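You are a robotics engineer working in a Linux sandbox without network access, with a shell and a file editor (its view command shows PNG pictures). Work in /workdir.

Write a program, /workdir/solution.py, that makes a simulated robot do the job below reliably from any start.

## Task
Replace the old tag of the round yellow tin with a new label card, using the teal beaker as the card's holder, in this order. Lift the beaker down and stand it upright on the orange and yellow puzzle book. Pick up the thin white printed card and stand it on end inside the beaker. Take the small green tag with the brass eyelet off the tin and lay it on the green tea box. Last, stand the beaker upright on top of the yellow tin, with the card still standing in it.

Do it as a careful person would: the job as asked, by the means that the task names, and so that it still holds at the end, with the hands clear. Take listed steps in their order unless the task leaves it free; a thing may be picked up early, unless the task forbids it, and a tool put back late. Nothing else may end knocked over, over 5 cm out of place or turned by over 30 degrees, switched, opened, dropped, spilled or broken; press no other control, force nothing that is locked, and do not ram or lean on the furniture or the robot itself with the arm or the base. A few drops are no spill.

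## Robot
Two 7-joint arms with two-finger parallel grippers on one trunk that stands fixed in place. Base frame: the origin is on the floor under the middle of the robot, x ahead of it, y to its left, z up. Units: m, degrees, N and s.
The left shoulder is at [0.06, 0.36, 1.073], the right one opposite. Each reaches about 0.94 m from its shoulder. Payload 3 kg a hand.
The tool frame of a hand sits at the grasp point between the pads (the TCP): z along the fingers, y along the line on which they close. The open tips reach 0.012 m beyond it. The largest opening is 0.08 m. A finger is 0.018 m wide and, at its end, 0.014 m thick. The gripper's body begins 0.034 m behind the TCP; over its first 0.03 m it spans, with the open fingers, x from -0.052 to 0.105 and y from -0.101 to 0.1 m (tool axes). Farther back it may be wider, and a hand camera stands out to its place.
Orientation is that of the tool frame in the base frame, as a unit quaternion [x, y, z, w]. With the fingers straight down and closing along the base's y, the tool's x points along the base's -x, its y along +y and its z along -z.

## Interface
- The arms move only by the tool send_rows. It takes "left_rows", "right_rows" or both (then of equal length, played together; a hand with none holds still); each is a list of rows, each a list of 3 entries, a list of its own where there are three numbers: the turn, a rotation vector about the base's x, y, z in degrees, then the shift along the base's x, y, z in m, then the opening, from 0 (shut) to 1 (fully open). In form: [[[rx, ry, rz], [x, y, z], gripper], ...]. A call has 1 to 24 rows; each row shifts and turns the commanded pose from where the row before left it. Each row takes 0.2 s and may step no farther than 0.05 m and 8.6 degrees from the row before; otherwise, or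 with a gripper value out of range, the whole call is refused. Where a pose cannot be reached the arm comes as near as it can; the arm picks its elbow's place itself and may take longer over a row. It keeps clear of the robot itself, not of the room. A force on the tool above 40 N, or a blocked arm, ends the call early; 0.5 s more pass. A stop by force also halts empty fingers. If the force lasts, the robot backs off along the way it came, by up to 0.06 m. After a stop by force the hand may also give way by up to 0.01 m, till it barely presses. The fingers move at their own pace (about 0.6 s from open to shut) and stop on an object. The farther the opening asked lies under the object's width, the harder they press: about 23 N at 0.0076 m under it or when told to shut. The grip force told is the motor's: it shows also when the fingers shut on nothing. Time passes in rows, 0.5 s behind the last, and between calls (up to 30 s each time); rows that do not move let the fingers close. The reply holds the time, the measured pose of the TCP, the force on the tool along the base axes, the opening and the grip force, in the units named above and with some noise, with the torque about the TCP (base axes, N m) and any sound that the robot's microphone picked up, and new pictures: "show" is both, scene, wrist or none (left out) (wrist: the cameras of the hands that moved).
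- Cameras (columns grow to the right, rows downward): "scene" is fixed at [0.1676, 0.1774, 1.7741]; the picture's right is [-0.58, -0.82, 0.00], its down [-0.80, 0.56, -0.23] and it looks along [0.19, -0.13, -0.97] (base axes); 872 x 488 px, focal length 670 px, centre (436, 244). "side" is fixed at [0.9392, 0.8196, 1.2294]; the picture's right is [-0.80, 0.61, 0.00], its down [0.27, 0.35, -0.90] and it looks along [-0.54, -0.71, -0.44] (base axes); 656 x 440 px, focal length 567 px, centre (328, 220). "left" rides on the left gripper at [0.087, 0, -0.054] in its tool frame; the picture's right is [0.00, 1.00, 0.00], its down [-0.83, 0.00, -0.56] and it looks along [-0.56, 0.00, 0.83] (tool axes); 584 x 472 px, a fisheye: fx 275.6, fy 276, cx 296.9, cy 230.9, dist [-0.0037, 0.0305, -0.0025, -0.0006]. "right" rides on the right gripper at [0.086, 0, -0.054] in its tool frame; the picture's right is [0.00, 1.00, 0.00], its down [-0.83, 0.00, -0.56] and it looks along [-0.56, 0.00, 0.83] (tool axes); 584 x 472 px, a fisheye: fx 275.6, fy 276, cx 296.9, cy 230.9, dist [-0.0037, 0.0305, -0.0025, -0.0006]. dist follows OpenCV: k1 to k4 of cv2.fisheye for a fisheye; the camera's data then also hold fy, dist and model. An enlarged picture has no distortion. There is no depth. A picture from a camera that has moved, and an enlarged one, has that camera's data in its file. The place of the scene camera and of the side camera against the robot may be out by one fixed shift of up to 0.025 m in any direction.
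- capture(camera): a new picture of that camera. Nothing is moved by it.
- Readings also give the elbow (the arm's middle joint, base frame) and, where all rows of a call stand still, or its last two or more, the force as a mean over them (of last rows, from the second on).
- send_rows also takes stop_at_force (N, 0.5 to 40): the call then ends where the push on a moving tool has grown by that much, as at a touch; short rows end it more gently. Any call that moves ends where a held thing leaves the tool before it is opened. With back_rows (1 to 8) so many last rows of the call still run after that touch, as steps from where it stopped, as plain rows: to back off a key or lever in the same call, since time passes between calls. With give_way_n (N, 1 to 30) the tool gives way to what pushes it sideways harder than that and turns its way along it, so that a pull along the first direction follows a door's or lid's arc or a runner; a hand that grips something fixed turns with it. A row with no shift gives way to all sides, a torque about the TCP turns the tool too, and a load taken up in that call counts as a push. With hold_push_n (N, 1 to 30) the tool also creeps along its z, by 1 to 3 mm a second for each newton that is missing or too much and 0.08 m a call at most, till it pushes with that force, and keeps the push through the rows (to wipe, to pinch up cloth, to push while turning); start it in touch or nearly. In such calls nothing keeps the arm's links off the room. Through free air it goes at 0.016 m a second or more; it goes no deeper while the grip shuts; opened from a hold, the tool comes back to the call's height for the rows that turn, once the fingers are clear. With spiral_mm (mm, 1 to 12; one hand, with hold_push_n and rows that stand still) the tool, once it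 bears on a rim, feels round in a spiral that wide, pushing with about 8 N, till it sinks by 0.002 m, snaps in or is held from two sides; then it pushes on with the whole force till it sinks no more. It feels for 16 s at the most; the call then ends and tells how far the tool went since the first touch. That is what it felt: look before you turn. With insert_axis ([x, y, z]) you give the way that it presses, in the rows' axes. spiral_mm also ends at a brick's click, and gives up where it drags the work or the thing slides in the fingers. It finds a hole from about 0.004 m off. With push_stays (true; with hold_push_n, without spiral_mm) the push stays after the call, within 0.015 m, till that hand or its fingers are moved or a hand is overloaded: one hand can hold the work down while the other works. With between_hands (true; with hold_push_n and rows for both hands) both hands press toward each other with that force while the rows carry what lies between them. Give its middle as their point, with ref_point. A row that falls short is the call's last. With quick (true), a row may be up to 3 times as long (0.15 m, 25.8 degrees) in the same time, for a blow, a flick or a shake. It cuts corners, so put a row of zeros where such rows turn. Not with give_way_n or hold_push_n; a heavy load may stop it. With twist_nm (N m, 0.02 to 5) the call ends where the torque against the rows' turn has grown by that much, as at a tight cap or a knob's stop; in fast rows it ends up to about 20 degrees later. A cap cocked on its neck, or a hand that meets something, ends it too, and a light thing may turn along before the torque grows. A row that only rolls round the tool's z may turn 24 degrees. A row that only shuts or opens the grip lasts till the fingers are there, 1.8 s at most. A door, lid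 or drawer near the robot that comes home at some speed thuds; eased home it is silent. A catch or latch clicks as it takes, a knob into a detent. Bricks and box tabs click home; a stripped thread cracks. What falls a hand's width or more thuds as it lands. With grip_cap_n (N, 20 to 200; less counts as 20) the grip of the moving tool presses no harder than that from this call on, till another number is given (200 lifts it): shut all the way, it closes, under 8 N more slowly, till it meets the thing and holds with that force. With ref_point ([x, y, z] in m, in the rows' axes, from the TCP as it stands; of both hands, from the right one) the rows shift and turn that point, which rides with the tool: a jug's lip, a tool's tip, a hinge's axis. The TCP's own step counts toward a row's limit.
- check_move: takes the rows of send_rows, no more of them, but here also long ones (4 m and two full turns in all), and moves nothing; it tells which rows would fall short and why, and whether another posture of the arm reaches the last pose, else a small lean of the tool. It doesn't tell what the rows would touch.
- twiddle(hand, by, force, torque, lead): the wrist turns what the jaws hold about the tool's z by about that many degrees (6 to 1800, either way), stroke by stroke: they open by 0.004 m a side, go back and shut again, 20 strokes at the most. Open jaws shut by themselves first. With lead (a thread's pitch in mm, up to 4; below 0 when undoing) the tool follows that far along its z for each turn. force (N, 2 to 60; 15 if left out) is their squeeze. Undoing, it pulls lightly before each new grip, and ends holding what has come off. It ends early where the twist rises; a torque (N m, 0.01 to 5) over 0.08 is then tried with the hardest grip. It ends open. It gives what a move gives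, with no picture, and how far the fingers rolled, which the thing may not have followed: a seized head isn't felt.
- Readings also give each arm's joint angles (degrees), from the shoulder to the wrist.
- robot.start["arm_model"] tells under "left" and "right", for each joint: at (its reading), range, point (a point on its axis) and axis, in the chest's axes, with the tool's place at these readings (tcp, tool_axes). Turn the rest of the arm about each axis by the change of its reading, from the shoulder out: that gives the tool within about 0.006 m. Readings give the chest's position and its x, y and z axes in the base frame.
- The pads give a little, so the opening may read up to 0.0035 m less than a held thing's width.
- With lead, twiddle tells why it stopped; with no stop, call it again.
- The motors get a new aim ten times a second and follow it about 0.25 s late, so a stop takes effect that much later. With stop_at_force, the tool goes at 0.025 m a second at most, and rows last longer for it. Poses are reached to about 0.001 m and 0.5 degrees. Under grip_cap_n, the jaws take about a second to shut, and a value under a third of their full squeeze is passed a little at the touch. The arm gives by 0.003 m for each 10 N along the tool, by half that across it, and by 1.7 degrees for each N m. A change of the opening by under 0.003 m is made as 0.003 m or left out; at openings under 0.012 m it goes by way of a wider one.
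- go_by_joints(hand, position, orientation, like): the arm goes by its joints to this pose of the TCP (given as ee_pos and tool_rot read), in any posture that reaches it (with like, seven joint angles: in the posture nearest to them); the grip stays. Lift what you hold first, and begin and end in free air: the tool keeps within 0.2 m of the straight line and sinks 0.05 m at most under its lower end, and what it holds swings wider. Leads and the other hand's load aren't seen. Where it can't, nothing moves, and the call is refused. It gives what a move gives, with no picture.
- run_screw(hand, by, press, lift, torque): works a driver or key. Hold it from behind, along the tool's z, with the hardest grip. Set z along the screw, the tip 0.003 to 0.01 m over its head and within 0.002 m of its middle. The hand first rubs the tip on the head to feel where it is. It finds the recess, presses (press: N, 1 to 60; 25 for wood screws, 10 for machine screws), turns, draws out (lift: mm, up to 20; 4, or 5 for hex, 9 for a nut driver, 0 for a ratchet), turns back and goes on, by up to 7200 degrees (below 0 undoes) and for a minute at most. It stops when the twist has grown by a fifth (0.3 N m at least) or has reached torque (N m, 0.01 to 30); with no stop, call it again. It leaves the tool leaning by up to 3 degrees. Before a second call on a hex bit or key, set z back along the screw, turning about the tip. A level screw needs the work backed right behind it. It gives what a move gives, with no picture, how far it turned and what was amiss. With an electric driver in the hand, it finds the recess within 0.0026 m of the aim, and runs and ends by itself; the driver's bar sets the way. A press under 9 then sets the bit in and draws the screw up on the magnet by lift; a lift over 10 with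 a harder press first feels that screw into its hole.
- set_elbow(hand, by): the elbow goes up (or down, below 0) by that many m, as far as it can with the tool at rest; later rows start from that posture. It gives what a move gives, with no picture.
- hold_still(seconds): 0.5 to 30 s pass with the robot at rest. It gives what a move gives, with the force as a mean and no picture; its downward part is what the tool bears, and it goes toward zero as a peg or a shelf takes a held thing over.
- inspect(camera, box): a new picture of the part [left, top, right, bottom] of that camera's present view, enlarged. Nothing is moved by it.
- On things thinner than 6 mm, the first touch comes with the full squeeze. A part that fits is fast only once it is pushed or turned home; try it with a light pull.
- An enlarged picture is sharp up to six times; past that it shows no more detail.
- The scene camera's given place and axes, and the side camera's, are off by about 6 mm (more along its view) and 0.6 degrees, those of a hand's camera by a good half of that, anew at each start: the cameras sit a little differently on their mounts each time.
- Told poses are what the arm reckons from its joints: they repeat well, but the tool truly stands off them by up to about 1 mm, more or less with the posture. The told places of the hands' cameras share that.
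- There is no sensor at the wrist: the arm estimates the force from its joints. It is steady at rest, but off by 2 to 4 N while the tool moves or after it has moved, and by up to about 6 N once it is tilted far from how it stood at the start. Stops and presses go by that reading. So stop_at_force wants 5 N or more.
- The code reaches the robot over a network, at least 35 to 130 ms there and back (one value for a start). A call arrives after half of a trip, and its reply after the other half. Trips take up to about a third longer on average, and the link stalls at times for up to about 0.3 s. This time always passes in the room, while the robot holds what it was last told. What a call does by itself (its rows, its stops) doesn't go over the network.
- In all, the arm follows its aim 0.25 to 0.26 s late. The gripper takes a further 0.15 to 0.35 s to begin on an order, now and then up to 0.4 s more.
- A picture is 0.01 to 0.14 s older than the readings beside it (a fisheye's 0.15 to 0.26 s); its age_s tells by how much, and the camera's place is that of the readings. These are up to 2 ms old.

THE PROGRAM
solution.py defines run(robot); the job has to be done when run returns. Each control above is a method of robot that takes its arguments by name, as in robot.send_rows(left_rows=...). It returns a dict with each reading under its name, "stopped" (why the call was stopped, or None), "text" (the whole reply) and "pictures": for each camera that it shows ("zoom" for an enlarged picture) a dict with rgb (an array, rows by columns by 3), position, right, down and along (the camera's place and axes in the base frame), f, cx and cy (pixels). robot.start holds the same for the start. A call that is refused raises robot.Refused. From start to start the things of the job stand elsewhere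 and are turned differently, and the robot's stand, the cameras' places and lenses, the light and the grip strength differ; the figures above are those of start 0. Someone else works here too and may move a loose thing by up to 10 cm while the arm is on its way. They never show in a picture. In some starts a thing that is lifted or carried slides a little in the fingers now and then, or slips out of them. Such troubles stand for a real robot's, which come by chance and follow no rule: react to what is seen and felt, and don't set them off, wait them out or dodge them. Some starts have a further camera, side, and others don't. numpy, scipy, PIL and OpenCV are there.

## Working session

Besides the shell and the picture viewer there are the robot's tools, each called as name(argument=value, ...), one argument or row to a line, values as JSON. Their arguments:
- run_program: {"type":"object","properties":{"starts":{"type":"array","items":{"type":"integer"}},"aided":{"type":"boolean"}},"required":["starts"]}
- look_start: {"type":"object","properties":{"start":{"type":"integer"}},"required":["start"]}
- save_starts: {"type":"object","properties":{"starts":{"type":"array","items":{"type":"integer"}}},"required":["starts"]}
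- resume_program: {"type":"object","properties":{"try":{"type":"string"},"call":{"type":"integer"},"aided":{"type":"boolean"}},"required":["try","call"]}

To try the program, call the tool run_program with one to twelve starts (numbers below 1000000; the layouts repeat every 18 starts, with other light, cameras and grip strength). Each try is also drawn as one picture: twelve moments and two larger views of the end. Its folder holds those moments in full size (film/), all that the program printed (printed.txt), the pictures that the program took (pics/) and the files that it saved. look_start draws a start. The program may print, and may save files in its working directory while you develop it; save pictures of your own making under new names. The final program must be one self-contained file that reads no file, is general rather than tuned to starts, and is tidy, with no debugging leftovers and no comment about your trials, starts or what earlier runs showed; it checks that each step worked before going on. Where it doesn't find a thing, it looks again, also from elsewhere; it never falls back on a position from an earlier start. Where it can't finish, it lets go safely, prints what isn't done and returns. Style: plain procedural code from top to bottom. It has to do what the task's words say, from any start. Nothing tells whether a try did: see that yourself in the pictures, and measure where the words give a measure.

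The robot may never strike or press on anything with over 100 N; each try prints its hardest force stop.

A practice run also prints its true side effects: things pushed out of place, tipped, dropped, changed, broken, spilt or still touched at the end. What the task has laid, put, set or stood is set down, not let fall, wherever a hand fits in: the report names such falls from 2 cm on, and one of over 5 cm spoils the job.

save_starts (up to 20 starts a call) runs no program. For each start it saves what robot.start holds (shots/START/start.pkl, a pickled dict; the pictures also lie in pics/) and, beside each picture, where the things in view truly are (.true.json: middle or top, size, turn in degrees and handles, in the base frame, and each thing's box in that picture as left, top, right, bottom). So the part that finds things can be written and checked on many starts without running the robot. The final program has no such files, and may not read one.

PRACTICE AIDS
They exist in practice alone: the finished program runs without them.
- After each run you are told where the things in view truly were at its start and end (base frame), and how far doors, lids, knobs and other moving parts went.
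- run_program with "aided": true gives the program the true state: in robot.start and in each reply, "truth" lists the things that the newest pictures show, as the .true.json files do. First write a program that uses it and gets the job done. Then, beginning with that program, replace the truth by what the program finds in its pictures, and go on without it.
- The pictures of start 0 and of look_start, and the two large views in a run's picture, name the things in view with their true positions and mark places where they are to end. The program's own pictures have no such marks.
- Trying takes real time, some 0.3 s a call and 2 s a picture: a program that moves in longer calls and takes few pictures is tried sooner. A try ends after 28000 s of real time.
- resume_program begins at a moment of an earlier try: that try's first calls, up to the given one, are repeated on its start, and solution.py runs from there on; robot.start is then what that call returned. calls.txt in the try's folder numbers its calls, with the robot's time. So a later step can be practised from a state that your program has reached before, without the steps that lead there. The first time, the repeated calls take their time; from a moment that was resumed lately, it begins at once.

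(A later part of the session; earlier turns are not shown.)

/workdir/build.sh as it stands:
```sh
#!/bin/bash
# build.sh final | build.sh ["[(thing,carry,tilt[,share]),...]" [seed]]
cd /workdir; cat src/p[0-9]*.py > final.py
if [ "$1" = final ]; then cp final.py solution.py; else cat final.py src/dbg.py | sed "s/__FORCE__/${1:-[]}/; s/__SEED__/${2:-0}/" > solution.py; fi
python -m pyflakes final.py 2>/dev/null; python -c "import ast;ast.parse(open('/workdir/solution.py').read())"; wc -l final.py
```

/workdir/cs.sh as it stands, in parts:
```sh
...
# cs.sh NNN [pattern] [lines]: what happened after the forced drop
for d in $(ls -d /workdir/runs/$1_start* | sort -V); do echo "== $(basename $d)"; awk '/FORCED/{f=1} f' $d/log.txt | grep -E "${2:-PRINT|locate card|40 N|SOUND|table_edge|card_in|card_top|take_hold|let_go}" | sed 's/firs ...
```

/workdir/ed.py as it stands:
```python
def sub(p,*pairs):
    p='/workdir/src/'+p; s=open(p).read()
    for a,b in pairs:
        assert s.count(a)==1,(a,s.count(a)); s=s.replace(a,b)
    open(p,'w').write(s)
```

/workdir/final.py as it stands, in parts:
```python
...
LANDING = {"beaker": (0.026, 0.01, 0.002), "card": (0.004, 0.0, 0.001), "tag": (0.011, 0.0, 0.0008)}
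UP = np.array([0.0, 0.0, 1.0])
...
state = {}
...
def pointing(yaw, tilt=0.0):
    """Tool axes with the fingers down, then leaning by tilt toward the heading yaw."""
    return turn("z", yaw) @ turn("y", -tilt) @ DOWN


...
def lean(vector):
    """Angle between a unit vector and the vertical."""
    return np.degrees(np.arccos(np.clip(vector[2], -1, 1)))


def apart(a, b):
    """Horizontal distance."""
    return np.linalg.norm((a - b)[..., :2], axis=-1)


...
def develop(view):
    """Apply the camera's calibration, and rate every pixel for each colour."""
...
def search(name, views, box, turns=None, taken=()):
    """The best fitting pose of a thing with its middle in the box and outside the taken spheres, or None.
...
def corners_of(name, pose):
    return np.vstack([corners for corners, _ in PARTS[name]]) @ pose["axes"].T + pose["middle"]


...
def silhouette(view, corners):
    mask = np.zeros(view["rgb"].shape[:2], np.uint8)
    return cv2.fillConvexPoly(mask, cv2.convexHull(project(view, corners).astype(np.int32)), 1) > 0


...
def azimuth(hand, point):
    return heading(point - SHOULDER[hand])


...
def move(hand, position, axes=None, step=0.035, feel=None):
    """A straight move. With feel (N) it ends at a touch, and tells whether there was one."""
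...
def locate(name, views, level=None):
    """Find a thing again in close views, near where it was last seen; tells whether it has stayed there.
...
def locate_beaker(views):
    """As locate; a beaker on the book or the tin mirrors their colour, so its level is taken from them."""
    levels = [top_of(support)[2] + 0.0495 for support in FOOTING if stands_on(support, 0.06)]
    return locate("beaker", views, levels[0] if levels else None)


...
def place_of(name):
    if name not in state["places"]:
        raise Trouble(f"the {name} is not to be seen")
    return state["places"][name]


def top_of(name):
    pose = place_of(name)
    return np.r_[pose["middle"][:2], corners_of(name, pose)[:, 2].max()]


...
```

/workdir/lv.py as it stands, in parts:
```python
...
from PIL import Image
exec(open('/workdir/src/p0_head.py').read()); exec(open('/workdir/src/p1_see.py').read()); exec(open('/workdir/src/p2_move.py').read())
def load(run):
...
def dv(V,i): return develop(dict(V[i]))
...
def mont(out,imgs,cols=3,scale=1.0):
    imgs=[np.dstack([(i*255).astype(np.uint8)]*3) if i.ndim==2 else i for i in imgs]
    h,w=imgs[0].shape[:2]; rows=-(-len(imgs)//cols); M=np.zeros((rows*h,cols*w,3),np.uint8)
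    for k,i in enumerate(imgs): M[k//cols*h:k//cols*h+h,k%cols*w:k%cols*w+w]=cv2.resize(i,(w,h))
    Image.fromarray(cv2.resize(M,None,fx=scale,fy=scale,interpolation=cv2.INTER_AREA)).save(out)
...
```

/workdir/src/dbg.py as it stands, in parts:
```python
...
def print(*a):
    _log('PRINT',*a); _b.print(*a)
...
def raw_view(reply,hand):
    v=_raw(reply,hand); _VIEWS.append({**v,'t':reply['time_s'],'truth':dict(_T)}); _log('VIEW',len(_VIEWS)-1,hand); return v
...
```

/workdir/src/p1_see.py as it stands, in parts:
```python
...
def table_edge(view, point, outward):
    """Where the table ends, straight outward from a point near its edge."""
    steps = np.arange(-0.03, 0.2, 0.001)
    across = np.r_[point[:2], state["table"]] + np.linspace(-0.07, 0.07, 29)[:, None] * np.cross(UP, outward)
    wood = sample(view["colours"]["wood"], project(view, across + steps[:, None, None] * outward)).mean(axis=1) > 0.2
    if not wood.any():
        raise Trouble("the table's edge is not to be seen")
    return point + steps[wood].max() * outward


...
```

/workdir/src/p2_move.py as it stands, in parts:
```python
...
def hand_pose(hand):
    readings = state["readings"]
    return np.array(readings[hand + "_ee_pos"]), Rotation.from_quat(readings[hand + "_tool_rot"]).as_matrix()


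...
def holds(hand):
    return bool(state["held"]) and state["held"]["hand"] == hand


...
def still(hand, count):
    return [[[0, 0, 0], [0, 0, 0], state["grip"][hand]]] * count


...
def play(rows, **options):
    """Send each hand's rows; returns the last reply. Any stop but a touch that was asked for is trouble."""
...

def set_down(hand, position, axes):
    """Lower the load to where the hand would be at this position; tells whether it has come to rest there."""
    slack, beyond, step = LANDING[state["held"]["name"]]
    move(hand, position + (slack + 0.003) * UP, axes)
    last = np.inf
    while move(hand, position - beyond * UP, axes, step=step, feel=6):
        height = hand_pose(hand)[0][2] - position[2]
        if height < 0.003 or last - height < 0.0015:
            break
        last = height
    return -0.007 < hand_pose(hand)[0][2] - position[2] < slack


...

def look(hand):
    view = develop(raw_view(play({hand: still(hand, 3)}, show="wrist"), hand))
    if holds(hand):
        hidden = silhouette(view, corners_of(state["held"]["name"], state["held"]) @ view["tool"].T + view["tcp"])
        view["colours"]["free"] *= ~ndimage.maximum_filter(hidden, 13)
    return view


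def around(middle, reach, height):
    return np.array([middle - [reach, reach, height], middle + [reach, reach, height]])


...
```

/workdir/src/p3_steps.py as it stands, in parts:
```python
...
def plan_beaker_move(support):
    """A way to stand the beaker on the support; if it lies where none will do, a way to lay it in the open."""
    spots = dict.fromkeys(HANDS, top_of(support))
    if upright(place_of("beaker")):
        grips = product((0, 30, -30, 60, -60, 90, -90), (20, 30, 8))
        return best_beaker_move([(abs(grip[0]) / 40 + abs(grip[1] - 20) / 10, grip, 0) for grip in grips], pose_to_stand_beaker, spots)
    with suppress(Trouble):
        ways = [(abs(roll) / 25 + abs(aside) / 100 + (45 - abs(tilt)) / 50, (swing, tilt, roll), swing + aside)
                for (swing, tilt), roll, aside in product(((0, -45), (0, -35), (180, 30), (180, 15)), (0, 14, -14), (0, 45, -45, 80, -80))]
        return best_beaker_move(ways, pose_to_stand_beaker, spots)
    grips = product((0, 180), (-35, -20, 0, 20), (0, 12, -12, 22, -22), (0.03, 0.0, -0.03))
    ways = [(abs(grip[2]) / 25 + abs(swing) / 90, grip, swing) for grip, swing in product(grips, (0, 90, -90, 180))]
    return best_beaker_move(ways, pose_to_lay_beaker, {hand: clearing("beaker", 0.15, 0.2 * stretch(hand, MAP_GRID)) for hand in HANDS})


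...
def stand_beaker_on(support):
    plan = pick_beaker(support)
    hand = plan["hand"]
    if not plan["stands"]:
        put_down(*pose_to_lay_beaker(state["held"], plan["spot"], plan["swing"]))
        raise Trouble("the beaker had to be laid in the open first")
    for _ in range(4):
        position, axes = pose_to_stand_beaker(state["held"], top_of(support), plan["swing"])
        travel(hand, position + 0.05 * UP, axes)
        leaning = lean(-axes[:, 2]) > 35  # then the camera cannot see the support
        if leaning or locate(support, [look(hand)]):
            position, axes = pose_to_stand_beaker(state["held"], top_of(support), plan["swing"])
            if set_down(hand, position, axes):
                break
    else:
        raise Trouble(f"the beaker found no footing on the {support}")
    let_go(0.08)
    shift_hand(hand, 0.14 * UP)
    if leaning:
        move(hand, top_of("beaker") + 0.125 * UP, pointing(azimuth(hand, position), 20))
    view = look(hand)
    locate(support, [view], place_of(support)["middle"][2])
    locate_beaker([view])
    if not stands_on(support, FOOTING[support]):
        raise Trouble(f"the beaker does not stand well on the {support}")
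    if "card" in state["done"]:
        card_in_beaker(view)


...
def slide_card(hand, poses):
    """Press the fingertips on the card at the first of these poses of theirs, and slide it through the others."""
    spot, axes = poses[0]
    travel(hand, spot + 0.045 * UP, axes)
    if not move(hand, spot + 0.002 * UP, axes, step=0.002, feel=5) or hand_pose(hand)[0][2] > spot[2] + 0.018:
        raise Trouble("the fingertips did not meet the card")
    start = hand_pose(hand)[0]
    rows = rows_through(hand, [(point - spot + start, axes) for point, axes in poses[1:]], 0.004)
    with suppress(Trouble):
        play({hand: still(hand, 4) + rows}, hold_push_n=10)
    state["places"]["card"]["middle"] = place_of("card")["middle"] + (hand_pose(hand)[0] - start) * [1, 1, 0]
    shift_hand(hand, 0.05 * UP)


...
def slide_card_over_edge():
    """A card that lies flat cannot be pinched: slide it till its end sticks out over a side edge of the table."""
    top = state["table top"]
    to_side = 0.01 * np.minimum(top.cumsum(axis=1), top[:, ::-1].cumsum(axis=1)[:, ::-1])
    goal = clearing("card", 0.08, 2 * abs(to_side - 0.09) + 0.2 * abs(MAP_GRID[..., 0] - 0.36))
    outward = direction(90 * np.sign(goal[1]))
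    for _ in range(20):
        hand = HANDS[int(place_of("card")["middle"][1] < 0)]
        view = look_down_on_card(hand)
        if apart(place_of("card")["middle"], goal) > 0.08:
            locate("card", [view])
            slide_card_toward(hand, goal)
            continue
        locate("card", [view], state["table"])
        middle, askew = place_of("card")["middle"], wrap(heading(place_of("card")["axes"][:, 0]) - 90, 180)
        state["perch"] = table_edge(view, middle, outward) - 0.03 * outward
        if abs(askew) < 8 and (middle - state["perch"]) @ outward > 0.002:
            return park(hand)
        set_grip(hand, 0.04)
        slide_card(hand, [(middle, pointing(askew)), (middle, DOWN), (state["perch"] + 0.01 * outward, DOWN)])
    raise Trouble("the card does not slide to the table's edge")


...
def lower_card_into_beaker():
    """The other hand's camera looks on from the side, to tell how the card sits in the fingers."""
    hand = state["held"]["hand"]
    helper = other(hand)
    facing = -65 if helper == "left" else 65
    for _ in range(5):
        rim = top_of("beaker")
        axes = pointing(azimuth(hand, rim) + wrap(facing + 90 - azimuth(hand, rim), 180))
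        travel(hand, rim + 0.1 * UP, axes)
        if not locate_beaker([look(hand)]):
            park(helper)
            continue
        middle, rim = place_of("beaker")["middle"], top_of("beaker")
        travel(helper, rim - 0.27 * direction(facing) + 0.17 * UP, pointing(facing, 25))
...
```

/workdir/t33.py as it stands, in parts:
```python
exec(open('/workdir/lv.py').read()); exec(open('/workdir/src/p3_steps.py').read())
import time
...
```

```bash
cd /workdir && for s in 13 16 10; do echo == $s; awk '/FORCED/{f=1} f' runs/025_start$s/log.txt | awk '/card  -> plan/{exit} {print}' | grep -E "FORCED|PRINT|plan |STOP|SOUND|locate beaker|set_down|let_go" | sed 's/ [0-9.]*s$//; s/first_reachable . //; s/; the commanded.*//; s/.share.*way.: [0-9.]*//' | cut -c1-135 | head -13; done; grep -B3 "PRINT Trouble: the left" runs/025_start13/log.txt | cut -c1-230
```

```text
== 13
[  73.2] FORCED drop {'what': ('beaker', 1, 45), } at [ 0.361 -0.068  0.819]
[  73.2] PRINT Trouble: forced slip
[  98.5] beaker  -> plan left cost 1.75 (30, 20) 0  
[ 119.6] locate beaker . None  -> True [ 0.3313 -0.0404  0.6795] yaw -1.2 lean 0.0 s 0.80 TRUE err [ 1.3  0.6 -0.5]
[ 122.1] locate beaker . None  -> True [ 0.3307 -0.04    0.6801] yaw 1.4 lean 0.0 s 0.83 TRUE err [0.7 1.  0.1]
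[ 131.9] PRINT Trouble: the left hand cannot reach [ 0.373 -0.275  0.773]
[ 134.3] STOP call 57 stopped in row 17 (left hand): touch l
[ 138.3] set_down left [ 0.3311 -0.0404  0.7142] z[ 0.31 -0.15 -0.94]y[0.44 0.9  0.  ]  -> True 
[ 139.6] let_go 0.08  -> None 
[ 165.8] beaker  -> plan right cost 1.76 (60, 20) 0  
[ 185.2] locate beaker . None  -> True [ 0.3255 -0.0323  0.6697] yaw 0.9 lean 0.0 s 0.67 TRUE err [ -4.5   8.7 -10.3]
[ 187.8] locate beaker . None  -> True [ 0.3291 -0.0401  0.6801] yaw -0.9 lean 0.0 s 0.75 TRUE err [-0.9  0.9  0.1]
[ 200.4] STOP call 88 stopped in row 17 (right hand): touch 
== 16
[  79.4] FORCED drop {'what': ('beaker', 1, 45), } at [ 0.462 -0.127  0.779]
[  79.4] PRINT Trouble: forced slip
[ 104.8] beaker  -> plan right cost 4.17 (0, -45, 14) 45  
[ 128.5] locate beaker . None  -> True [ 0.4881 -0.0972  0.6634] yaw 14.7 lean 86.5 s 0.97 TRUE err [ 0.1 -0.2  1.4]
[ 131.3] locate beaker . None  -> True [ 0.4882 -0.097   0.6634] yaw 14.6 lean 86.5 s 0.99 TRUE err [0.2 0.  1.4]
[ 142.7] STOP call 58 stopped in row 17 (right hand): touch 
[ 146.6] set_down right [ 0.4203 -0.3767  0.7287] z[ 0.49  0.44 -0.75]y[-0.68  0.74 -0.  ]  -> True 
[ 147.7] let_go 0.08  -> None 
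[ 153.8] locate beaker . 0.6880361242255851  -> True [ 0.4217 -0.3745  0.688 ] yaw 0.2 lean 0.0 s 0.71 TRUE err [-0.3  0.5  0. ]
[ 153.8] PRINT Trouble: the beaker does not stand well on the book
[ 180.8] beaker  -> plan right cost 0.22 (0, 20) 0  
[ 197.4] locate beaker . 0.6880703731180386  -> True [ 0.4215 -0.3745  0.6881] yaw 1.2 lean 0.0 s 0.70 TRUE err [-0.5  0.5  0.1]
[ 201.1] locate beaker . 0.6880703731180386  -> True [ 0.4214 -0.3742  0.6881] yaw -6.4 lean 0.0 s 0.83 TRUE err [-0.6  0.8  0.1]
== 10
[  76.1] FORCED drop {'what': ('beaker', 1, 45), } at [ 0.414 -0.051  0.812]
[  76.1] PRINT Trouble: forced slip
[ 103.7] beaker  -> plan left cost 0.17 (0, 20) 0  
[ 124.5] locate beaker . None  -> True [ 0.4445 -0.0857  0.6806] yaw -0.8 lean 0.0 s 0.94 TRUE err [-0.5  0.3  0.6]
[ 127.0] locate beaker . None  -> True [ 0.4443 -0.0853  0.6812] yaw 1.5 lean 0.0 s 0.96 TRUE err [-0.7  0.7  1.2]
[ 139.2] STOP call 52 stopped in row 19 (left hand): touch l
[ 143.5] set_down left [ 0.3729 -0.3251  0.7227] z[ 0.14 -0.31 -0.94]y[ 0.91  0.42 -0.  ]  -> True 
[ 144.9] let_go 0.08  -> None 
[ 147.7] locate beaker . 0.688821253383647  -> True [ 0.3739 -0.3265  0.6888] yaw 0.0 lean 0.0 s 0.64 TRUE err [-0.1 -0.5  0.8]
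[ 127.8] set_grip left 0  -> 0.0683  3.7s
[ 127.8] take_hold left beaker  -> None  0.0s
[ 128.6] move left [ 0.3311 -0.0404  0.7389]  -> False at [ 0.3302 -0.04    0.7384] q [-98, -36, 160, 144, 7, -14, 34] F [1.3, 3.9, -2.6] o 0.0683 1.6s
[ 131.9] PRINT Trouble: the left hand cannot reach [ 0.373 -0.275  0.773]
```

```bash
cd /workdir && grep -B7 "does not stand well" runs/025_start16/log.txt | grep -E "VIEW|locate|move" | cut -c1-190; echo; grep -h "locate book . 0\." runs/0{10,11,16,2}*/log.txt | sed 's/.* s \([0-9.]*\) TRUE err \(\[.*\]\).*/\1 \2/' | sort -n | head -8 | tr '\n' ';'; python - <<'EOF'
exec(open('/workdir/lv.py').read())
V=load('025_start16')
i=[i for i,v in enumerate(V) if 'rgb' in v and 153<v['t']<155][0]
v=dv(V,i)
mont('v/a.png',[v['rgb'],v['colours']['yellow'],v['colours']['orange']],3,0.7)
EOF
```

```text
[ 150.5] move right [ 0.4207 -0.3761  0.8695]  -> False at [ 0.4207 -0.3765  0.8698] q [-110, 47, 94, 171, 48, -13, -115] F [-3.1, -0.3, 0.3] o 0.08 5.0s
[ 152.7] move right [ 0.4217 -0.3748  0.8644] z[ 0.34 -0.02 -0.94]y[0.05 1.   0.  ]  -> False at [ 0.4216 -0.375   0.8645] q [-77, 14, 91, 162, 84, -19, -72] F [-0.9, 0.3, 0.4] o 0.08 4.2s
[ 153.8] VIEW 18 right
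[ 153.8] locate book . 0.634507189955558  -> False [ 0.3743 -0.3814  0.6345] yaw -80.9 lean 0.0 s 0.54 TRUE err [-48.7  -7.4   0.5] 0.3s
[ 153.8] locate beaker . 0.6880361242255851  -> True [ 0.4217 -0.3745  0.688 ] yaw 0.2 lean 0.0 s 0.71 TRUE err [-0.3  0.5  0. ] 0.0s

0.53 [-0.5  0.1  0.9];0.54 [-48.7  -7.4   0.5];0.57 [-0.8 -0.4  0.4];0.58 [-1.4  0.4  0.5];0.59 [ 0.1 -1.4  1.4];0.60 [-1.6  0.6  0.5];0.61 [-0.2 -1.1  1.4];0.62 [-1.9  0.4  0.4];
```

View /workdir/v/a.png

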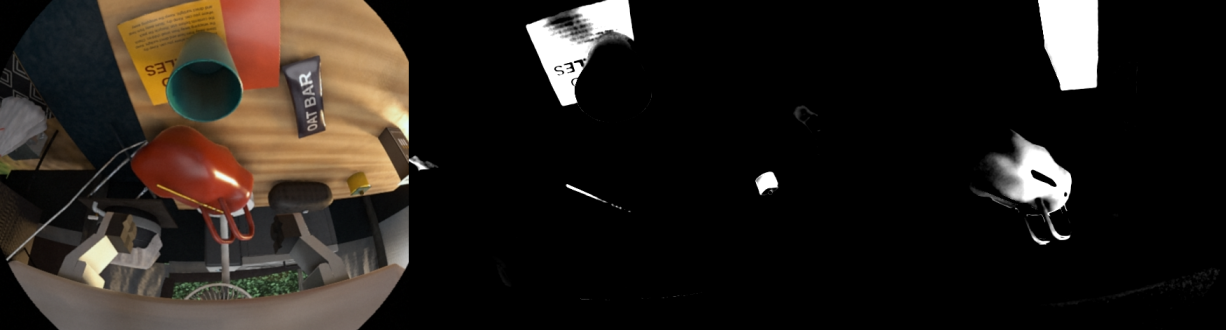

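```bash
cd /workdir && python - <<'EOF'
from ed import sub
sub('p2_move.py',
('''def look(hand):
    view = develop(raw_view(play({hand: still(hand, 3)}, show="wrist"), hand))
    if holds(hand):
        hidden = silhouette(view, corners_of(state["held"]["name"], state["held"]) @ view["tool"].T + view["tcp"])
        view["colours"]["free"] *= ~ndimage.maximum_filter(hidden, 13)
    return view
''','''def without(view, corners):
    """The view, less the part that this body hides."""
    free = view["colours"]["free"] * ~ndimage.maximum_filter(silhouette(view, corners), 13)
    return {**view, "colours": {**view["colours"], "free": free}}


def look(hand):
    view = develop(raw_view(play({hand: still(hand, 3)}, show="wrist"), hand))
    if holds(hand):
        return without(view, corners_of(state["held"]["name"], state["held"]) @ view["tool"].T + view["tcp"])
    return view
'''))
EOF
cat > t34.py <<'EOF'
exec(open('/workdir/lv.py').read())
import glob,re
for f in sorted(glob.glob('/workdir/runs/01[06]*/log.txt')+glob.glob('/workdir/runs/02[245]*/log.txt')):
    run=f.split('/')[-2]; V=None; out=[]
    for l in open(f):
        m=re.search(r'VIEW (\d+)',l)
        if m: i=int(m.group(1))
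        m=re.search(r'locate (book|tin) \. (0\.\d+)',l)
        if m:
            V=V or load(run); v=dv(V,i); n=m.group(1); T=v['truth']
            P=[x for x in V if 'survey' in x][0]['survey']['places'][n]
            r=[]
            for vv in (v,without(v,corners_of('beaker',{'axes':np.eye(3),'middle':np.array(T['beaker']['centre'])}))):
                p=search(n,[vv],around(np.r_[P['middle'][:2],float(m.group(2))],0.12,0))
                r.append(f"{p['score']:.2f}/{1000*apart(p['middle'],np.array(T[n]['centre'])):.0f}" if p else 'none')
            out.append(n+' '+' > '.join(r))
    if out: print(run,*out,sep=' | ')
EOF
python t34.py
```

```text
010_start11 | book 0.67/2 > 0.72/2 | tin 0.52/1 > 0.76/1
010_start14 | book 0.59/1 > 0.71/1 | tin 0.52/2 > 0.66/3
010_start23 | book 0.74/3 > 0.80/3 | tin 0.56/3 > 0.70/3
010_start3 | book 0.76/1 > 0.80/1
010_start35 | book 0.73/1 > 0.79/1 | tin 0.56/2 > 0.77/2
010_start43 | book 0.75/2 > 0.79/1 | tin 0.56/1 > 0.75/1
010_start47 | book 0.65/1 > 0.76/1 | tin 0.56/1 > 0.81/1
010_start5 | book 0.73/2 > 0.76/2 | tin 0.55/2 > 0.76/2
010_start7 | book 0.73/1 > 0.79/1 | tin 0.52/1 > 0.60/1
016_start0 | book 0.68/1 > 0.77/1 | tin 0.55/0 > 0.71/0
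016_start1 | book 0.66/1 > 0.72/1
016_start6 | book 0.70/1 > 0.78/1 | tin 0.51/2 > 0.83/2
016_start8 | book 0.62/2 > 0.80/2 | tin 0.55/1 > 0.81/1
022_start0 | book 0.57/1 > 0.78/1 | tin 0.57/1 > 0.82/1
022_start4 | book 0.61/1 > 0.71/1
022_start6 | book 0.72/0 > 0.81/0 | tin 0.53/2 > 0.86/2
022_start9 | book 0.69/1 > 0.75/1 | tin 0.61/2 > 0.88/2
024_start13 | book 0.67/1 > 0.70/1 | tin 0.56/1 > 0.81/1
024_start4 | book 0.58/1 > 0.69/2 | tin 0.53/2 > 0.77/2
025_start1 | book 0.68/1 > 0.71/1 | tin 0.53/2 > 0.66/2
025_start10 | book 0.73/1 > 0.77/1 | tin 0.59/0 > 0.81/1
025_start13 | book 0.53/1 > 0.67/1 | tin 0.56/2 > 0.80/2
025_start16 | book 0.54/49 > 0.71/2 | book 0.60/2 > 0.75/2 | tin 0.53/1 > 0.74/1
```

```bash
cd /workdir && python - <<'EOF'
from ed import sub
sub('p3_steps.py',
('''    locate(support, [view], place_of(support)["middle"][2])
    locate_beaker([view])
''','''    locate_beaker([view])
    locate(support, [without(view, corners_of("beaker", place_of("beaker")))], place_of(support)["middle"][2])
'''))
EOF
./build.sh "[('beaker',2,40,0.45),('beaker',2,40,0.6),('beaker',2,40,0.75)]" 4
```

```text
1360 final.py
```

run_program(
  starts=[6,12,15],
  aided=true,
)

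```text
start 6: the program ran to its end; ended at 299 s after 139 calls; force stops 0; side effects: none; picture: runs/026_start6/film.png
truly, at the start (base frame, m): picnic beaker middle [0.48, 0.395, 0.755], turned -90.0 degrees; puzzle book middle [0.373, -0.274, 0.634], turned -82.0 degrees; code card middle [0.53, 0.175, 0.76], turned -90.0 degrees; tarp tab with an open eyelet middle [0.745, 0.201, 0.687], turned -90.0 degrees; tea box middle [0.48, 0.395, 0.667], turned -90.0 degrees; mint tin middle [0.745, 0.201, 0.655], turned -90.0 degrees; fan rotor middle [0.821, -0.269, 0.996], turned to 0.0 degrees (shut 0.0, open 360.0); speaker key middle [0.762, -0.015, 0.716], slid to -0.0 (shut 0.0, open 0.003); cordless fan middle [0.822, -0.263, 0.867], turned -98.0 degrees; candles box middle [0.53, 0.175, 0.695], turned -90.0 degrees; portable speaker middle [0.762, -0.015, 0.672], turned -98.0 degrees
truly, at the end (base frame, m): picnic beaker middle [0.746, 0.2, 0.73], turned -105.0 degrees; puzzle book middle [0.373, -0.274, 0.634], turned -82.0 degrees; code card middle [0.747, 0.201, 0.735], turned 86.0 degrees; tarp tab with an open eyelet middle [0.482, 0.395, 0.712], turned -90.0 degrees; tea box middle [0.48, 0.395, 0.667], turned -90.0 degrees; mint tin middle [0.745, 0.201, 0.655], turned -90.0 degrees
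truly, parts that move: fan rotor turns from 0 (shut) to 360 (open) degrees: 0 at the start, 0 to 0 on the way, 0 at the end; speaker key slides from 0 (shut) to 3 (open) mm: -0 at the start, -0 to -0 on the way, -0 at the end; fan speed key slides from 0 (shut) to 3 (open) mm: -0 at the start, -0 to -0 on the way, -0 at the end
Trouble: forced slip

start 12: the program ran to its end; ended at 415 s after 192 calls; force stops 0; side effects: none; picture: runs/026_start12/film.png
truly, at the start (base frame, m): picnic beaker middle [0.48, 0.345, 0.755], turned -90.0 degrees; puzzle book middle [0.373, -0.324, 0.634], turned -82.0 degrees; code card middle [0.53, 0.125, 0.76], turned -90.0 degrees; tarp tab with an open eyelet middle [0.745, 0.151, 0.687], turned -90.0 degrees; tea box middle [0.48, 0.345, 0.667], turned -90.0 degrees; mint tin middle [0.745, 0.151, 0.655], turned -90.0 degrees
truly, at the end (base frame, m): picnic beaker middle [0.747, 0.151, 0.73], turned -97.0 degrees; puzzle book middle [0.373, -0.324, 0.634], turned -82.0 degrees; code card middle [0.747, 0.151, 0.735], turned 102.0 degrees; tarp tab with an open eyelet middle [0.481, 0.344, 0.712], turned 2.0 degrees; tea box middle [0.48, 0.345, 0.667], turned -90.0 degrees; mint tin middle [0.745, 0.151, 0.655], turned -90.0 degrees
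truly, parts that move: fan rotor turns from 0 (shut) to 360 (open) degrees: 0 at the start, 0 to 0 on the way, 0 at the end; fan speed key slides from 0 (shut) to 3 (open) mm: -0 at the start, -0 to -0 on the way, -0 at the end; speaker key slides from 0 (shut) to 3 (open) mm: -0 at the start, -0 to -0 on the way, -0 at the end
Trouble: the tag is no longer in the fingers
Trouble: forced slip
Trouble: the tin is not where it was

start 15: the program ran to its end; ended at 296 s after 140 calls; force stops 0; side effects: none; picture: runs/026_start15/film.png
truly, at the start (base frame, m): picnic beaker middle [0.48, 0.345, 0.755], turned -90.0 degrees; puzzle book middle [0.373, -0.324, 0.634], turned -82.0 degrees; code card middle [0.53, 0.125, 0.76], turned -90.0 degrees; tarp tab with an open eyelet middle [0.745, 0.151, 0.687], turned -90.0 degrees; tea box middle [0.48, 0.345, 0.667], turned -90.0 degrees; mint tin middle [0.745, 0.151, 0.655], turned -90.0 degrees; candles box middle [0.53, 0.125, 0.695], turned -90.0 degrees; card box middle [0.294, 0.043, 0.662], turned -115.0 degrees; snack packet middle [0.456, -0.155, 0.64], turned -65.0 degrees
truly, at the end (base frame, m): picnic beaker middle [0.747, 0.15, 0.73], turned -72.0 degrees; puzzle book middle [0.373, -0.324, 0.634], turned -82.0 degrees; code card middle [0.747, 0.151, 0.735], turned 68.0 degrees; tarp tab with an open eyelet middle [0.482, 0.345, 0.712], turned -90.0 degrees; tea box middle [0.48, 0.345, 0.667], turned -90.0 degrees; mint tin middle [0.745, 0.151, 0.655], turned -90.0 degrees
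truly, parts that move: fan rotor turns from 0 (shut) to 360 (open) degrees: 0 at the start, 0 to 0 on the way, 0 at the end; fan speed key slides from 0 (shut) to 3 (open) mm: -0 at the start, -0 to -0 on the way, -0 at the end; speaker key slides from 0 (shut) to 3 (open) mm: -0 at the start, -0 to -0 on the way, -0 at the end
Trouble: forced slip
```

```bash
cd /workdir && grep -h -A12 "FORCED" runs/026_start{6,15}/log.txt | grep -c x >/dev/null; for s in 6 15; do awk '/FORCED/{f=1} f' runs/026_start$s/log.txt | grep -E "locate beaker" | head -1 | cut -c1-120; done; awk '/left the tool/{f=1} f' runs/026_start12/log.txt | grep -E "FORCED|PRINT|plan |STOP|SOUND|locate (beaker|tin|tag)|search tin . . None|set_down|let_go" | sed 's/ [0-9.]*s$//; s/first_reachable . //; s/; the commanded.*//; s/.share.*way.: [0-9.]*//' | cut -c1-145 | head -22; grep -B3 "left the tool" runs/026_start12/log.txt | cut -c1-140
```

```text
[ 253.8] locate beaker . None  -> True [ 0.6839 -0.0099  0.6834] yaw -0.2 lean 0.0 s 0.94 TRUE err [-2.1  3.1  3.4] 0.0s
[ 252.3] locate beaker . None  -> True [ 0.6079 -0.1812  0.6834] yaw 1.4 lean 0.0 s 1.00 TRUE err [ 0.9 -0.2  3.4] 0.0s
[ 163.2] STOP call 77 stopped in row 7 (left hand): the held thing left the tool
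[ 165.0] PRINT Trouble: the tag is no longer in the fingers
[ 188.7] search tin . . None .  -> [0.7433 0.1504 0.6548] yaw -0.8 lean 0.0 s 0.97  TRUE err [-1.7 -0.6 -0.2]
[ 188.7] tag  -> plan left cost 0.91   z [ 0.  0. -1.] y [0.8  0.61 0.  ] 
[ 206.5] locate tag .  -> True [0.6972 0.2752 0.6345] yaw 93.9 lean 0.0 s 0.99 TRUE err [-0.8  0.2  2.8]
[ 209.2] locate tag .  -> True [0.6976 0.2748 0.6326] yaw 93.5 lean 0.0 s 0.99 TRUE err [-0.4 -0.2  0.9]
[ 224.9] set_down left [0.4802 0.3437 0.7216] z[-0. -0. -1.]y[-0.56  0.83 -0.  ]  -> True 
[ 226.6] let_go 0.03  -> None 
[ 234.8] beaker  -> plan left cost 0.17 (0, 20) 0  
[ 245.5] locate beaker . 0.6878819713551428  -> True [ 0.3738 -0.3267  0.6879] yaw 0.1 lean 0.0 s 0.74 TRUE err [-0.2  0.3 -0.1]
[ 248.0] locate beaker . 0.6878819713551428  -> True [ 0.3736 -0.3265  0.6879] yaw -1.6 lean 0.0 s 0.80 TRUE err [-0.4  0.5 -0.1]
[ 264.8] FORCED drop {'what': ('beaker', 2, 40, 0.75), } at [0.701 0.054 0.783]
[ 264.8] PRINT Trouble: forced slip
[ 288.1] search tin . . None .  -> [0.7432 0.1504 0.6548] yaw 0.2 lean 0.0 s 0.95  TRUE err [-1.8 -0.6 -0.2]
[ 288.1] beaker  -> plan left cost 1.89 (0, 30) 0  
[ 307.6] locate beaker . None  -> True [ 0.689  -0.0302  0.6822] yaw -0.6 lean 0.0 s 0.93 TRUE err [-1.   0.8  2.2]
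[ 310.1] locate beaker . None  -> True [ 0.6893 -0.03    0.6813] yaw -0.8 lean 0.1 s 0.95 TRUE err [-0.7  1.   1.3]
[ 320.2] search tin . . None  -> [0.7457 0.1507 0.655 ] yaw 0.2 lean 0.0 s 0.99  TRUE err [ 0.7 -0.3 -0. ]
[ 320.2] locate tin .  -> True [0.7457 0.1507 0.655 ] yaw 0.2 lean 0.0 s 0.99 TRUE err [ 0.7 -0.3 -0. ]
[ 321.1] STOP call 150 stopped in row 17 (left hand): touch l
[ 325.1] set_down left [0.7455 0.1509 0.7666] z[ 0.47 -0.15 -0.87]y[ 0.29  0.96 -0.  ]  -> True 
[ 326.3] let_go 0.08  -> None 
[ 162.2] set_grip left 0  -> 0.0126  2.5s
[ 162.2] take_hold left tag  -> None  0.0s
[ 163.2] move left [0.744  0.1504 0.7211]  -> False at [0.7441 0.1506 0.7209] q [7, 60, 12, 79, -16, 42, 23] F [1.4, 1.2, 0.1] o 0.0126 2.4s
[ 163.2] STOP call 77 stopped in row 7 (left hand): the held thing left the tool; the commanded pose is now the measured one
```

```bash
cd /workdir && grep -B4 "tin is not where" runs/026_start12/log.txt | cut -c1-150; python - <<'EOF'
exec(open('/workdir/lv.py').read())
V=load('026_start12')
i=[i for i,v in enumerate(V) if 'rgb' in v and 327<v['t']<332][0]
v=dv(V,i)
mont('v/a.png',[v['rgb'],v['colours']['yellow']],2,0.6)
EOF
```

```text
[ 328.9] VIEW 41 left
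[ 328.9] search beaker . . .  -> [0.7457 0.1502 0.7295] yaw 0.6 lean 0.0 s 0.88  TRUE err [-0.3  0.2 -0.5] 0.0s
[ 328.9] locate beaker . 0.7294687805272687  -> True [0.7457 0.1502 0.7295] yaw 0.6 lean 0.0 s 0.88 TRUE err [-0.3  0.2 -0.5] 0.0s
[ 328.9] search tin . . None  -> None  0.0s
[ 328.9] PRINT Trouble: the tin is not where it was
```

View /workdir/v/a.png

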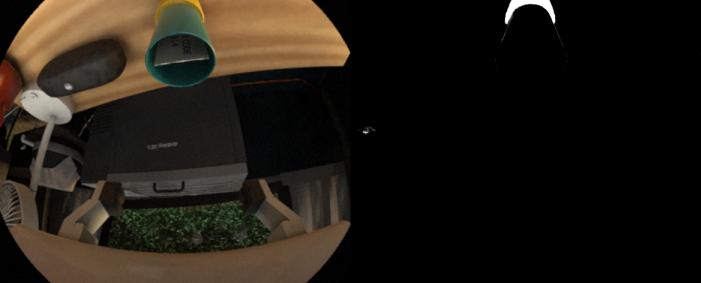

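```bash
cd /workdir && python - <<'EOF'
from ed import sub
sub('p3_steps.py',
('''        leaning = lean(-axes[:, 2]) > 35  # then the camera cannot see the support
        if leaning or locate(support, [look(hand)]):
''','''        leaning = lean(-axes[:, 2])
        if leaning > 35 or locate(support, [look(hand)]):  # a hand that leans so far cannot see the support
'''),
('''    if leaning:
        move(hand, top_of("beaker") + 0.125 * UP, pointing(azimuth(hand, position), 20))
''','''    if leaning > 25:
        move(hand, top_of("beaker") + 0.125 * UP, pointing(azimuth(hand, position), 20))
'''),
('''    locate(support, [without(view, corners_of("beaker", place_of("beaker")))], place_of(support)["middle"][2])
''','''    with suppress(Trouble):
        locate(support, [without(view, corners_of("beaker", place_of("beaker")))], place_of(support)["middle"][2])
'''))
EOF
./build.sh "[('card',1,0,0.15),('card',1,0,0.45),('card',1,0,0.6),('card',1,0,0.75),('card',1,0,0.85)]" 5
```

```text
1361 final.py
```

run_program(
  starts=[0,6,10,13],
  aided=true,
)

```text
start 0: the program ran to its end; ended at 1263 s after 590 calls; force stops 4, the hardest at 47 N; side effects: code card on the floor; code card was dropped, not set down; picture: runs/027_start0/film.png
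truly, at the start (base frame, m): picnic beaker middle [0.48, 0.445, 0.755], turned -90.0 degrees; puzzle book middle [0.373, -0.224, 0.634], turned -82.0 degrees; code card middle [0.53, 0.225, 0.76], turned -90.0 degrees; tarp tab with an open eyelet middle [0.745, 0.251, 0.687], turned -90.0 degrees; tea box middle [0.48, 0.445, 0.667], turned -90.0 degrees; mint tin middle [0.745, 0.251, 0.655], turned -90.0 degrees; fan rotor middle [0.821, -0.219, 0.996], turned to 0.0 degrees (shut 0.0, open 360.0); cordless fan middle [0.822, -0.214, 0.867], turned -98.0 degrees; speaker key middle [0.762, 0.034, 0.716], slid to -0.0 (shut 0.0, open 0.003)
truly, at the end (base frame, m): picnic beaker middle [0.368, -0.231, 0.688], turned -161.0 degrees; puzzle book middle [0.367, -0.23, 0.634], turned -80.0 degrees; code card middle [0.336, 0.676, 0.003], turned -101.0 degrees; tarp tab with an open eyelet middle [0.745, 0.251, 0.687], turned -90.0 degrees; tea box middle [0.48, 0.445, 0.667], turned -90.0 degrees; mint tin middle [0.745, 0.251, 0.655], turned -90.0 degrees
truly, parts that move: fan rotor turns from 0 (shut) to 360 (open) degrees: 0 at the start, 0 to 0 on the way, 0 at the end; speaker key slides from 0 (shut) to 3 (open) mm: -0 at the start, -0 to -0 on the way, -0 at the end; fan speed key slides from 0 (shut) to 3 (open) mm: -0 at the start, -0 to -0 on the way, -0 at the end
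Trouble: forced slip
Trouble: the fingertips did not meet the card
Trouble: the right hand cannot reach [ 0.254 -0.476  0.908]
Trouble: the right hand cannot reach [ 0.254 -0.475  0.908]
Trouble: the right hand cannot reach [ 0.254 -0.475  0.908]
Trouble: the right hand cannot reach [ 0.254 -0.476  0.908]
Trouble: the right hand cannot reach [ 0.254 -0.475  0.908]
Trouble: the right hand cannot reach [ 0.254 -0.475  0.908]
Trouble: the card is not to be seen in the beaker
Not done: stand the card in the beaker
Not done: lay the tag on the tea box
Not done: stand the beaker on the tin

start 6: the program ran to its end; ended at 483 s after 224 calls; force stops 1, the hardest at 40 N; side effects: none; picture: runs/027_start6/film.png
truly, at the start (base frame, m): picnic beaker middle [0.48, 0.395, 0.755], turned -90.0 degrees; puzzle book middle [0.373, -0.274, 0.634], turned -82.0 degrees; code card middle [0.53, 0.175, 0.76], turned -90.0 degrees; tarp tab with an open eyelet middle [0.745, 0.201, 0.687], turned -90.0 degrees; tea box middle [0.48, 0.395, 0.667], turned -90.0 degrees; mint tin middle [0.745, 0.201, 0.655], turned -90.0 degrees; fan rotor middle [0.821, -0.269, 0.996], turned to 0.0 degrees (shut 0.0, open 360.0); speaker key middle [0.762, -0.015, 0.716], slid to -0.0 (shut 0.0, open 0.003); cordless fan middle [0.822, -0.263, 0.867], turned -98.0 degrees; candles box middle [0.53, 0.175, 0.695], turned -90.0 degrees; portable speaker middle [0.762, -0.015, 0.672], turned -98.0 degrees
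truly, at the end (base frame, m): picnic beaker middle [0.748, 0.2, 0.73], turned -108.0 degrees; puzzle book middle [0.373, -0.274, 0.634], turned -82.0 degrees; code card middle [0.748, 0.2, 0.735], turned -171.0 degrees; tarp tab with an open eyelet middle [0.482, 0.395, 0.712], turned -89.0 degrees; tea box middle [0.48, 0.395, 0.667], turned -90.0 degrees; mint tin middle [0.745, 0.201, 0.655], turned -90.0 degrees
truly, parts that move: fan rotor turns from 0 (shut) to 360 (open) degrees: 0 at the start, 0 to 0 on the way, 0 at the end; speaker key slides from 0 (shut) to 3 (open) mm: -0 at the start, -0 to -0 on the way, -0 at the end; fan speed key slides from 0 (shut) to 3 (open) mm: -0 at the start, -0 to -0 on the way, -0 at the end
Trouble: forced slip

start 10: the program ran to its end; ended at 536 s after 187 calls; force stops 0; side effects: none; picture: runs/027_start10/film.png
truly, at the start (base frame, m): picnic beaker middle [0.48, 0.345, 0.755], turned -90.0 degrees; puzzle book middle [0.373, -0.324, 0.634], turned -82.0 degrees; code card middle [0.53, 0.125, 0.76], turned -90.0 degrees; tarp tab with an open eyelet middle [0.745, 0.151, 0.687], turned -90.0 degrees; tea box middle [0.48, 0.345, 0.667], turned -90.0 degrees; mint tin middle [0.745, 0.151, 0.655], turned -90.0 degrees; candles box middle [0.53, 0.125, 0.695], turned -90.0 degrees; card box middle [0.294, 0.043, 0.662], turned -115.0 degrees; snack packet middle [0.456, -0.155, 0.64], turned -65.0 degrees
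truly, at the end (base frame, m): picnic beaker middle [0.373, -0.326, 0.688], turned -154.0 degrees; puzzle book middle [0.373, -0.324, 0.634], turned -82.0 degrees; code card middle [0.362, -0.284, 0.68], turned -62.0 degrees; tarp tab with an open eyelet middle [0.745, 0.151, 0.687], turned -90.0 degrees; tea box middle [0.48, 0.345, 0.667], turned -90.0 degrees; mint tin middle [0.745, 0.151, 0.655], turned -90.0 degrees
truly, parts that move: fan rotor turns from 0 (shut) to 360 (open) degrees: 0 at the start, 0 to 0 on the way, 0 at the end; fan speed key slides from 0 (shut) to 3 (open) mm: -0 at the start, -0 to -0 on the way, -0 at the end; speaker key slides from 0 (shut) to 3 (open) mm: -0 at the start, -0 to -0 on the way, -0 at the end
Trouble: forced slip
Trouble: the card is not to be seen in the beaker
Trouble: the card is not to be seen in the beaker
Trouble: the card is not to be seen in the beaker
Trouble: the card is not to be seen in the beaker
Trouble: the card is not to be seen in the beaker
Trouble: the card is not to be seen in the beaker
Trouble: the card is not to be seen in the beaker
Trouble: the card is not to be seen in the beaker
Not done: stand the card in the beaker
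Not done: lay the tag on the tea box
Not done: stand the beaker on the tin

start 13: the program ran to its end; ended at 776 s after 345 calls; force stops 6, the hardest at 40 N; side effects: none; picture: runs/027_start13/film.png
truly, at the start (base frame, m): picnic beaker middle [0.48, 0.395, 0.755], turned -90.0 degrees; puzzle book middle [0.373, -0.274, 0.634], turned -82.0 degrees; code card middle [0.53, 0.175, 0.76], turned -90.0 degrees; tarp tab with an open eyelet middle [0.745, 0.201, 0.687], turned -90.0 degrees; tea box middle [0.48, 0.395, 0.667], turned -90.0 degrees; mint tin middle [0.745, 0.201, 0.655], turned -90.0 degrees; snack packet middle [0.456, -0.105, 0.64], turned -65.0 degrees; card box middle [0.294, 0.093, 0.662], turned -115.0 degrees
truly, at the end (base frame, m): picnic beaker middle [0.746, 0.2, 0.73], turned -108.0 degrees; puzzle book middle [0.373, -0.274, 0.634], turned -82.0 degrees; code card middle [0.745, 0.2, 0.735], turned 11.0 degrees; tarp tab with an open eyelet middle [0.481, 0.395, 0.712], turned -90.0 degrees; tea box middle [0.48, 0.395, 0.667], turned -90.0 degrees; mint tin middle [0.745, 0.201, 0.655], turned -90.0 degrees
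truly, parts that move: fan rotor turns from 0 (shut) to 360 (open) degrees: 0 at the start, 0 to 0 on the way, 0 at the end; fan speed key slides from 0 (shut) to 3 (open) mm: -0 at the start, -0 to -0 on the way, -0 at the end; speaker key slides from 0 (shut) to 3 (open) mm: -0 at the start, -0 to -0 on the way, -0 at the end
Trouble: forced slip
Trouble: the fingertips did not meet the card
```

```bash
cd /workdir && for s in 0 13; do grep -h FORCED runs/027_start$s/log.txt | sed 's/.share.*way.: [0-9.]*//' | cut -c1-110; grep -B9 "did not meet" runs/027_start$s/log.txt | grep -E "locate|plan|move|STOP" | sed 's/q \[[^]]*\]//; s/ [0-9.]*s$//' | cut -c1-210; done; grep -h "47 N" runs/027_start0/log.txt | cut -c1-100; grep -B2 "47 N" runs/027_start0/log.txt | head -2 | cut -c1-200;  grep -h FORCED runs/027_start{6,10}/log.txt | sed 's/.share.*way.: [0-9.]*//' | cut -c1-110
```

```text
[ 121.9] FORCED drop {'what': ('card', 1, 0, 0.6), } at [ 0.335 -0.075  0.727]
[ 480.6] locate card . 0.6304152951332402  -> True [0.3406 0.6089 0.6304] yaw 90.1 lean 0.0 s 1.00 TRUE err [-0.4 -0.1  0.4]
[ 483.7] STOP call 212 stopped in row 13 (left hand): touch l
[ 486.8] move left [0.3406 0.6089 0.6324] z[ 0.  0. -1.]y[-0.  1.  0.] {'step': 0.002, 'feel': 5} -> True at [0.341  0.6096 0.6542]  F [0.4, 0.8, -0.2] o 0.04
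[ 125.8] FORCED drop {'what': ('card', 1, 0, 0.75), } at [ 0.347 -0.183  0.774]
[ 423.6] locate card .  -> True [0.324  0.3628 0.6302] yaw 104.5 lean 0.0 s 1.00 TRUE err [0.  0.8 0.2]
[ 423.6] first_reachable . card  -> plan left cost 0.00    
[ 429.8] move left [0.324  0.3628 0.6752] z[ 0.  0. -1.]y[-0.01  1.    0.  ]  -> False at [0.3245 0.3631 0.6759]  F [2.5, 3.9, -0.7] o 0.0
[ 429.8] STOP call 178 stopped in row 9 (left hand): touch li
[ 432.3] move left [0.324  0.3628 0.6322] z[ 0.  0. -1.]y[-0.01  1.    0.  ] {'step': 0.002, 'feel': 5} -> True at [0.3243 0.3632 0.66  ]  F [2.1, -0.3, -1.3] o 0.0
[ 703.6] STOP call 318 stopped in row 1 (left hand): the force on the tool passed its limit at 47 N 
[ 702.7] move left [0.3431 0.6569 0.6606] z[-0.01 -1.   -0.  ]y[ 0.  0. -1.]  -> False at [0.343  0.6571 0.6601] q [-64, 79, 3, 75, 28, 112, -76] F [-3.3, -1.1, 2.3] o 0.0008 4.1s
[ 702.7] travel left [0.3431 0.6569 0.6606] z[-0.01 -1.   -0.  ]y[ 0.  0. -1.]  -> None at [0.343  0.6571 0.6601] q [-64, 79, 3, 75, 28, 112, -76] F [-3.3, -1.1, 2.3] o 0.0008 32.1s
[ 122.9] FORCED drop {'what': ('card', 1, 0, 0.15), } at [0.427 0.084 0.855]
[ 129.0] FORCED drop {'what': ('card', 1, 0, 0.85), } at [ 0.363 -0.295  0.81 ]
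```

```bash
cd /workdir && for p in "'step': 0.005, 'feel': 5" "'feel': 8" ; do echo "$p"; grep -h "$p" runs/0{09,1?,2?}_*/log.txt | grep -o "} -> [A-Za-z]*" | sort | uniq -c; done; grep -H "'step': 0.005, 'feel': 5} -> True" runs/0*/log.txt | sed 's/z\[.*at/ at/; s/q \[[^]]*\]//' | cut -c1-170; echo tag; grep -h -B1 "set_grip left 0  -> 0.01" runs/0{1?,2?}_*/log.txt | grep -o "'feel': 6} -> [A-Za-z]*" | sort | uniq -c
```

```text
'step': 0.005, 'feel': 5
     34 } -> False
'feel': 8
    114 } -> False
tag
     33 'feel': 6} -> False
```

```bash
cd /workdir && python - <<'EOF'
from ed import sub
sub('p2_move.py',
('''def set_down(hand, position, axes):
    """Lower the load to where the hand would be at this position; tells whether it has come to rest there."""
    slack, beyond, step = LANDING[state["held"]["name"]]
    move(hand, position + (slack + 0.003) * UP, axes)
    last = np.inf
    while move(hand, position - beyond * UP, axes, step=step, feel=6):
        height = hand_pose(hand)[0][2] - position[2]
        if height < 0.003 or last - height < 0.0015:
            break
        last = height
    return -0.007 < hand_pose(hand)[0][2] - position[2] < slack
''','''def feel_down(hand, position, axes, beyond, step):
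    """Go down to a touch that is expected at this position, or so far beyond; returns how high above it the hand ends.

    The force reading drifts, so an early touch counts only if the hand then gets no lower.
    """
    last = np.inf
    while move(hand, position - beyond * UP, axes, step=step, feel=6):
        height = hand_pose(hand)[0][2] - position[2]
        if height < 0.003 or last - height < 0.0015:
            break
        last = height
    return hand_pose(hand)[0][2] - position[2]


def set_down(hand, position, axes):
    """Lower the load to where the hand would be at this position; tells whether it has come to rest there."""
    slack, beyond, step = LANDING[state["held"]["name"]]
    move(hand, position + (slack + 0.003) * UP, axes, step=0.012)
    return -0.007 < feel_down(hand, position, axes, beyond, step) < slack
'''))
sub('p1_see.py',('''    return point + steps[wood].max() * outward''','''    return point + (steps[wood].max() + 0.003) * outward'''))
sub('p3_steps.py',
('''    if not move(hand, spot + 0.002 * UP, axes, step=0.002, feel=5) or hand_pose(hand)[0][2] > spot[2] + 0.018:
''','''    if abs(feel_down(hand, spot + 0.012 * UP, axes, 0.01, 0.002)) > 0.007:
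'''),
('''    facing = -65 if helper == "left" else 65
''','''    facing = -65 if helper == "left" else 90
'''),
('''(middle - state["perch"]) @ outward > 0.002:''','''(middle - state["perch"]) @ outward > 0.001:'''))
EOF
./build.sh "[('card',1,0,0.05),('card',1,0,0.15),('card',1,0,0.3)]" 6
```

```text
1369 final.py
```

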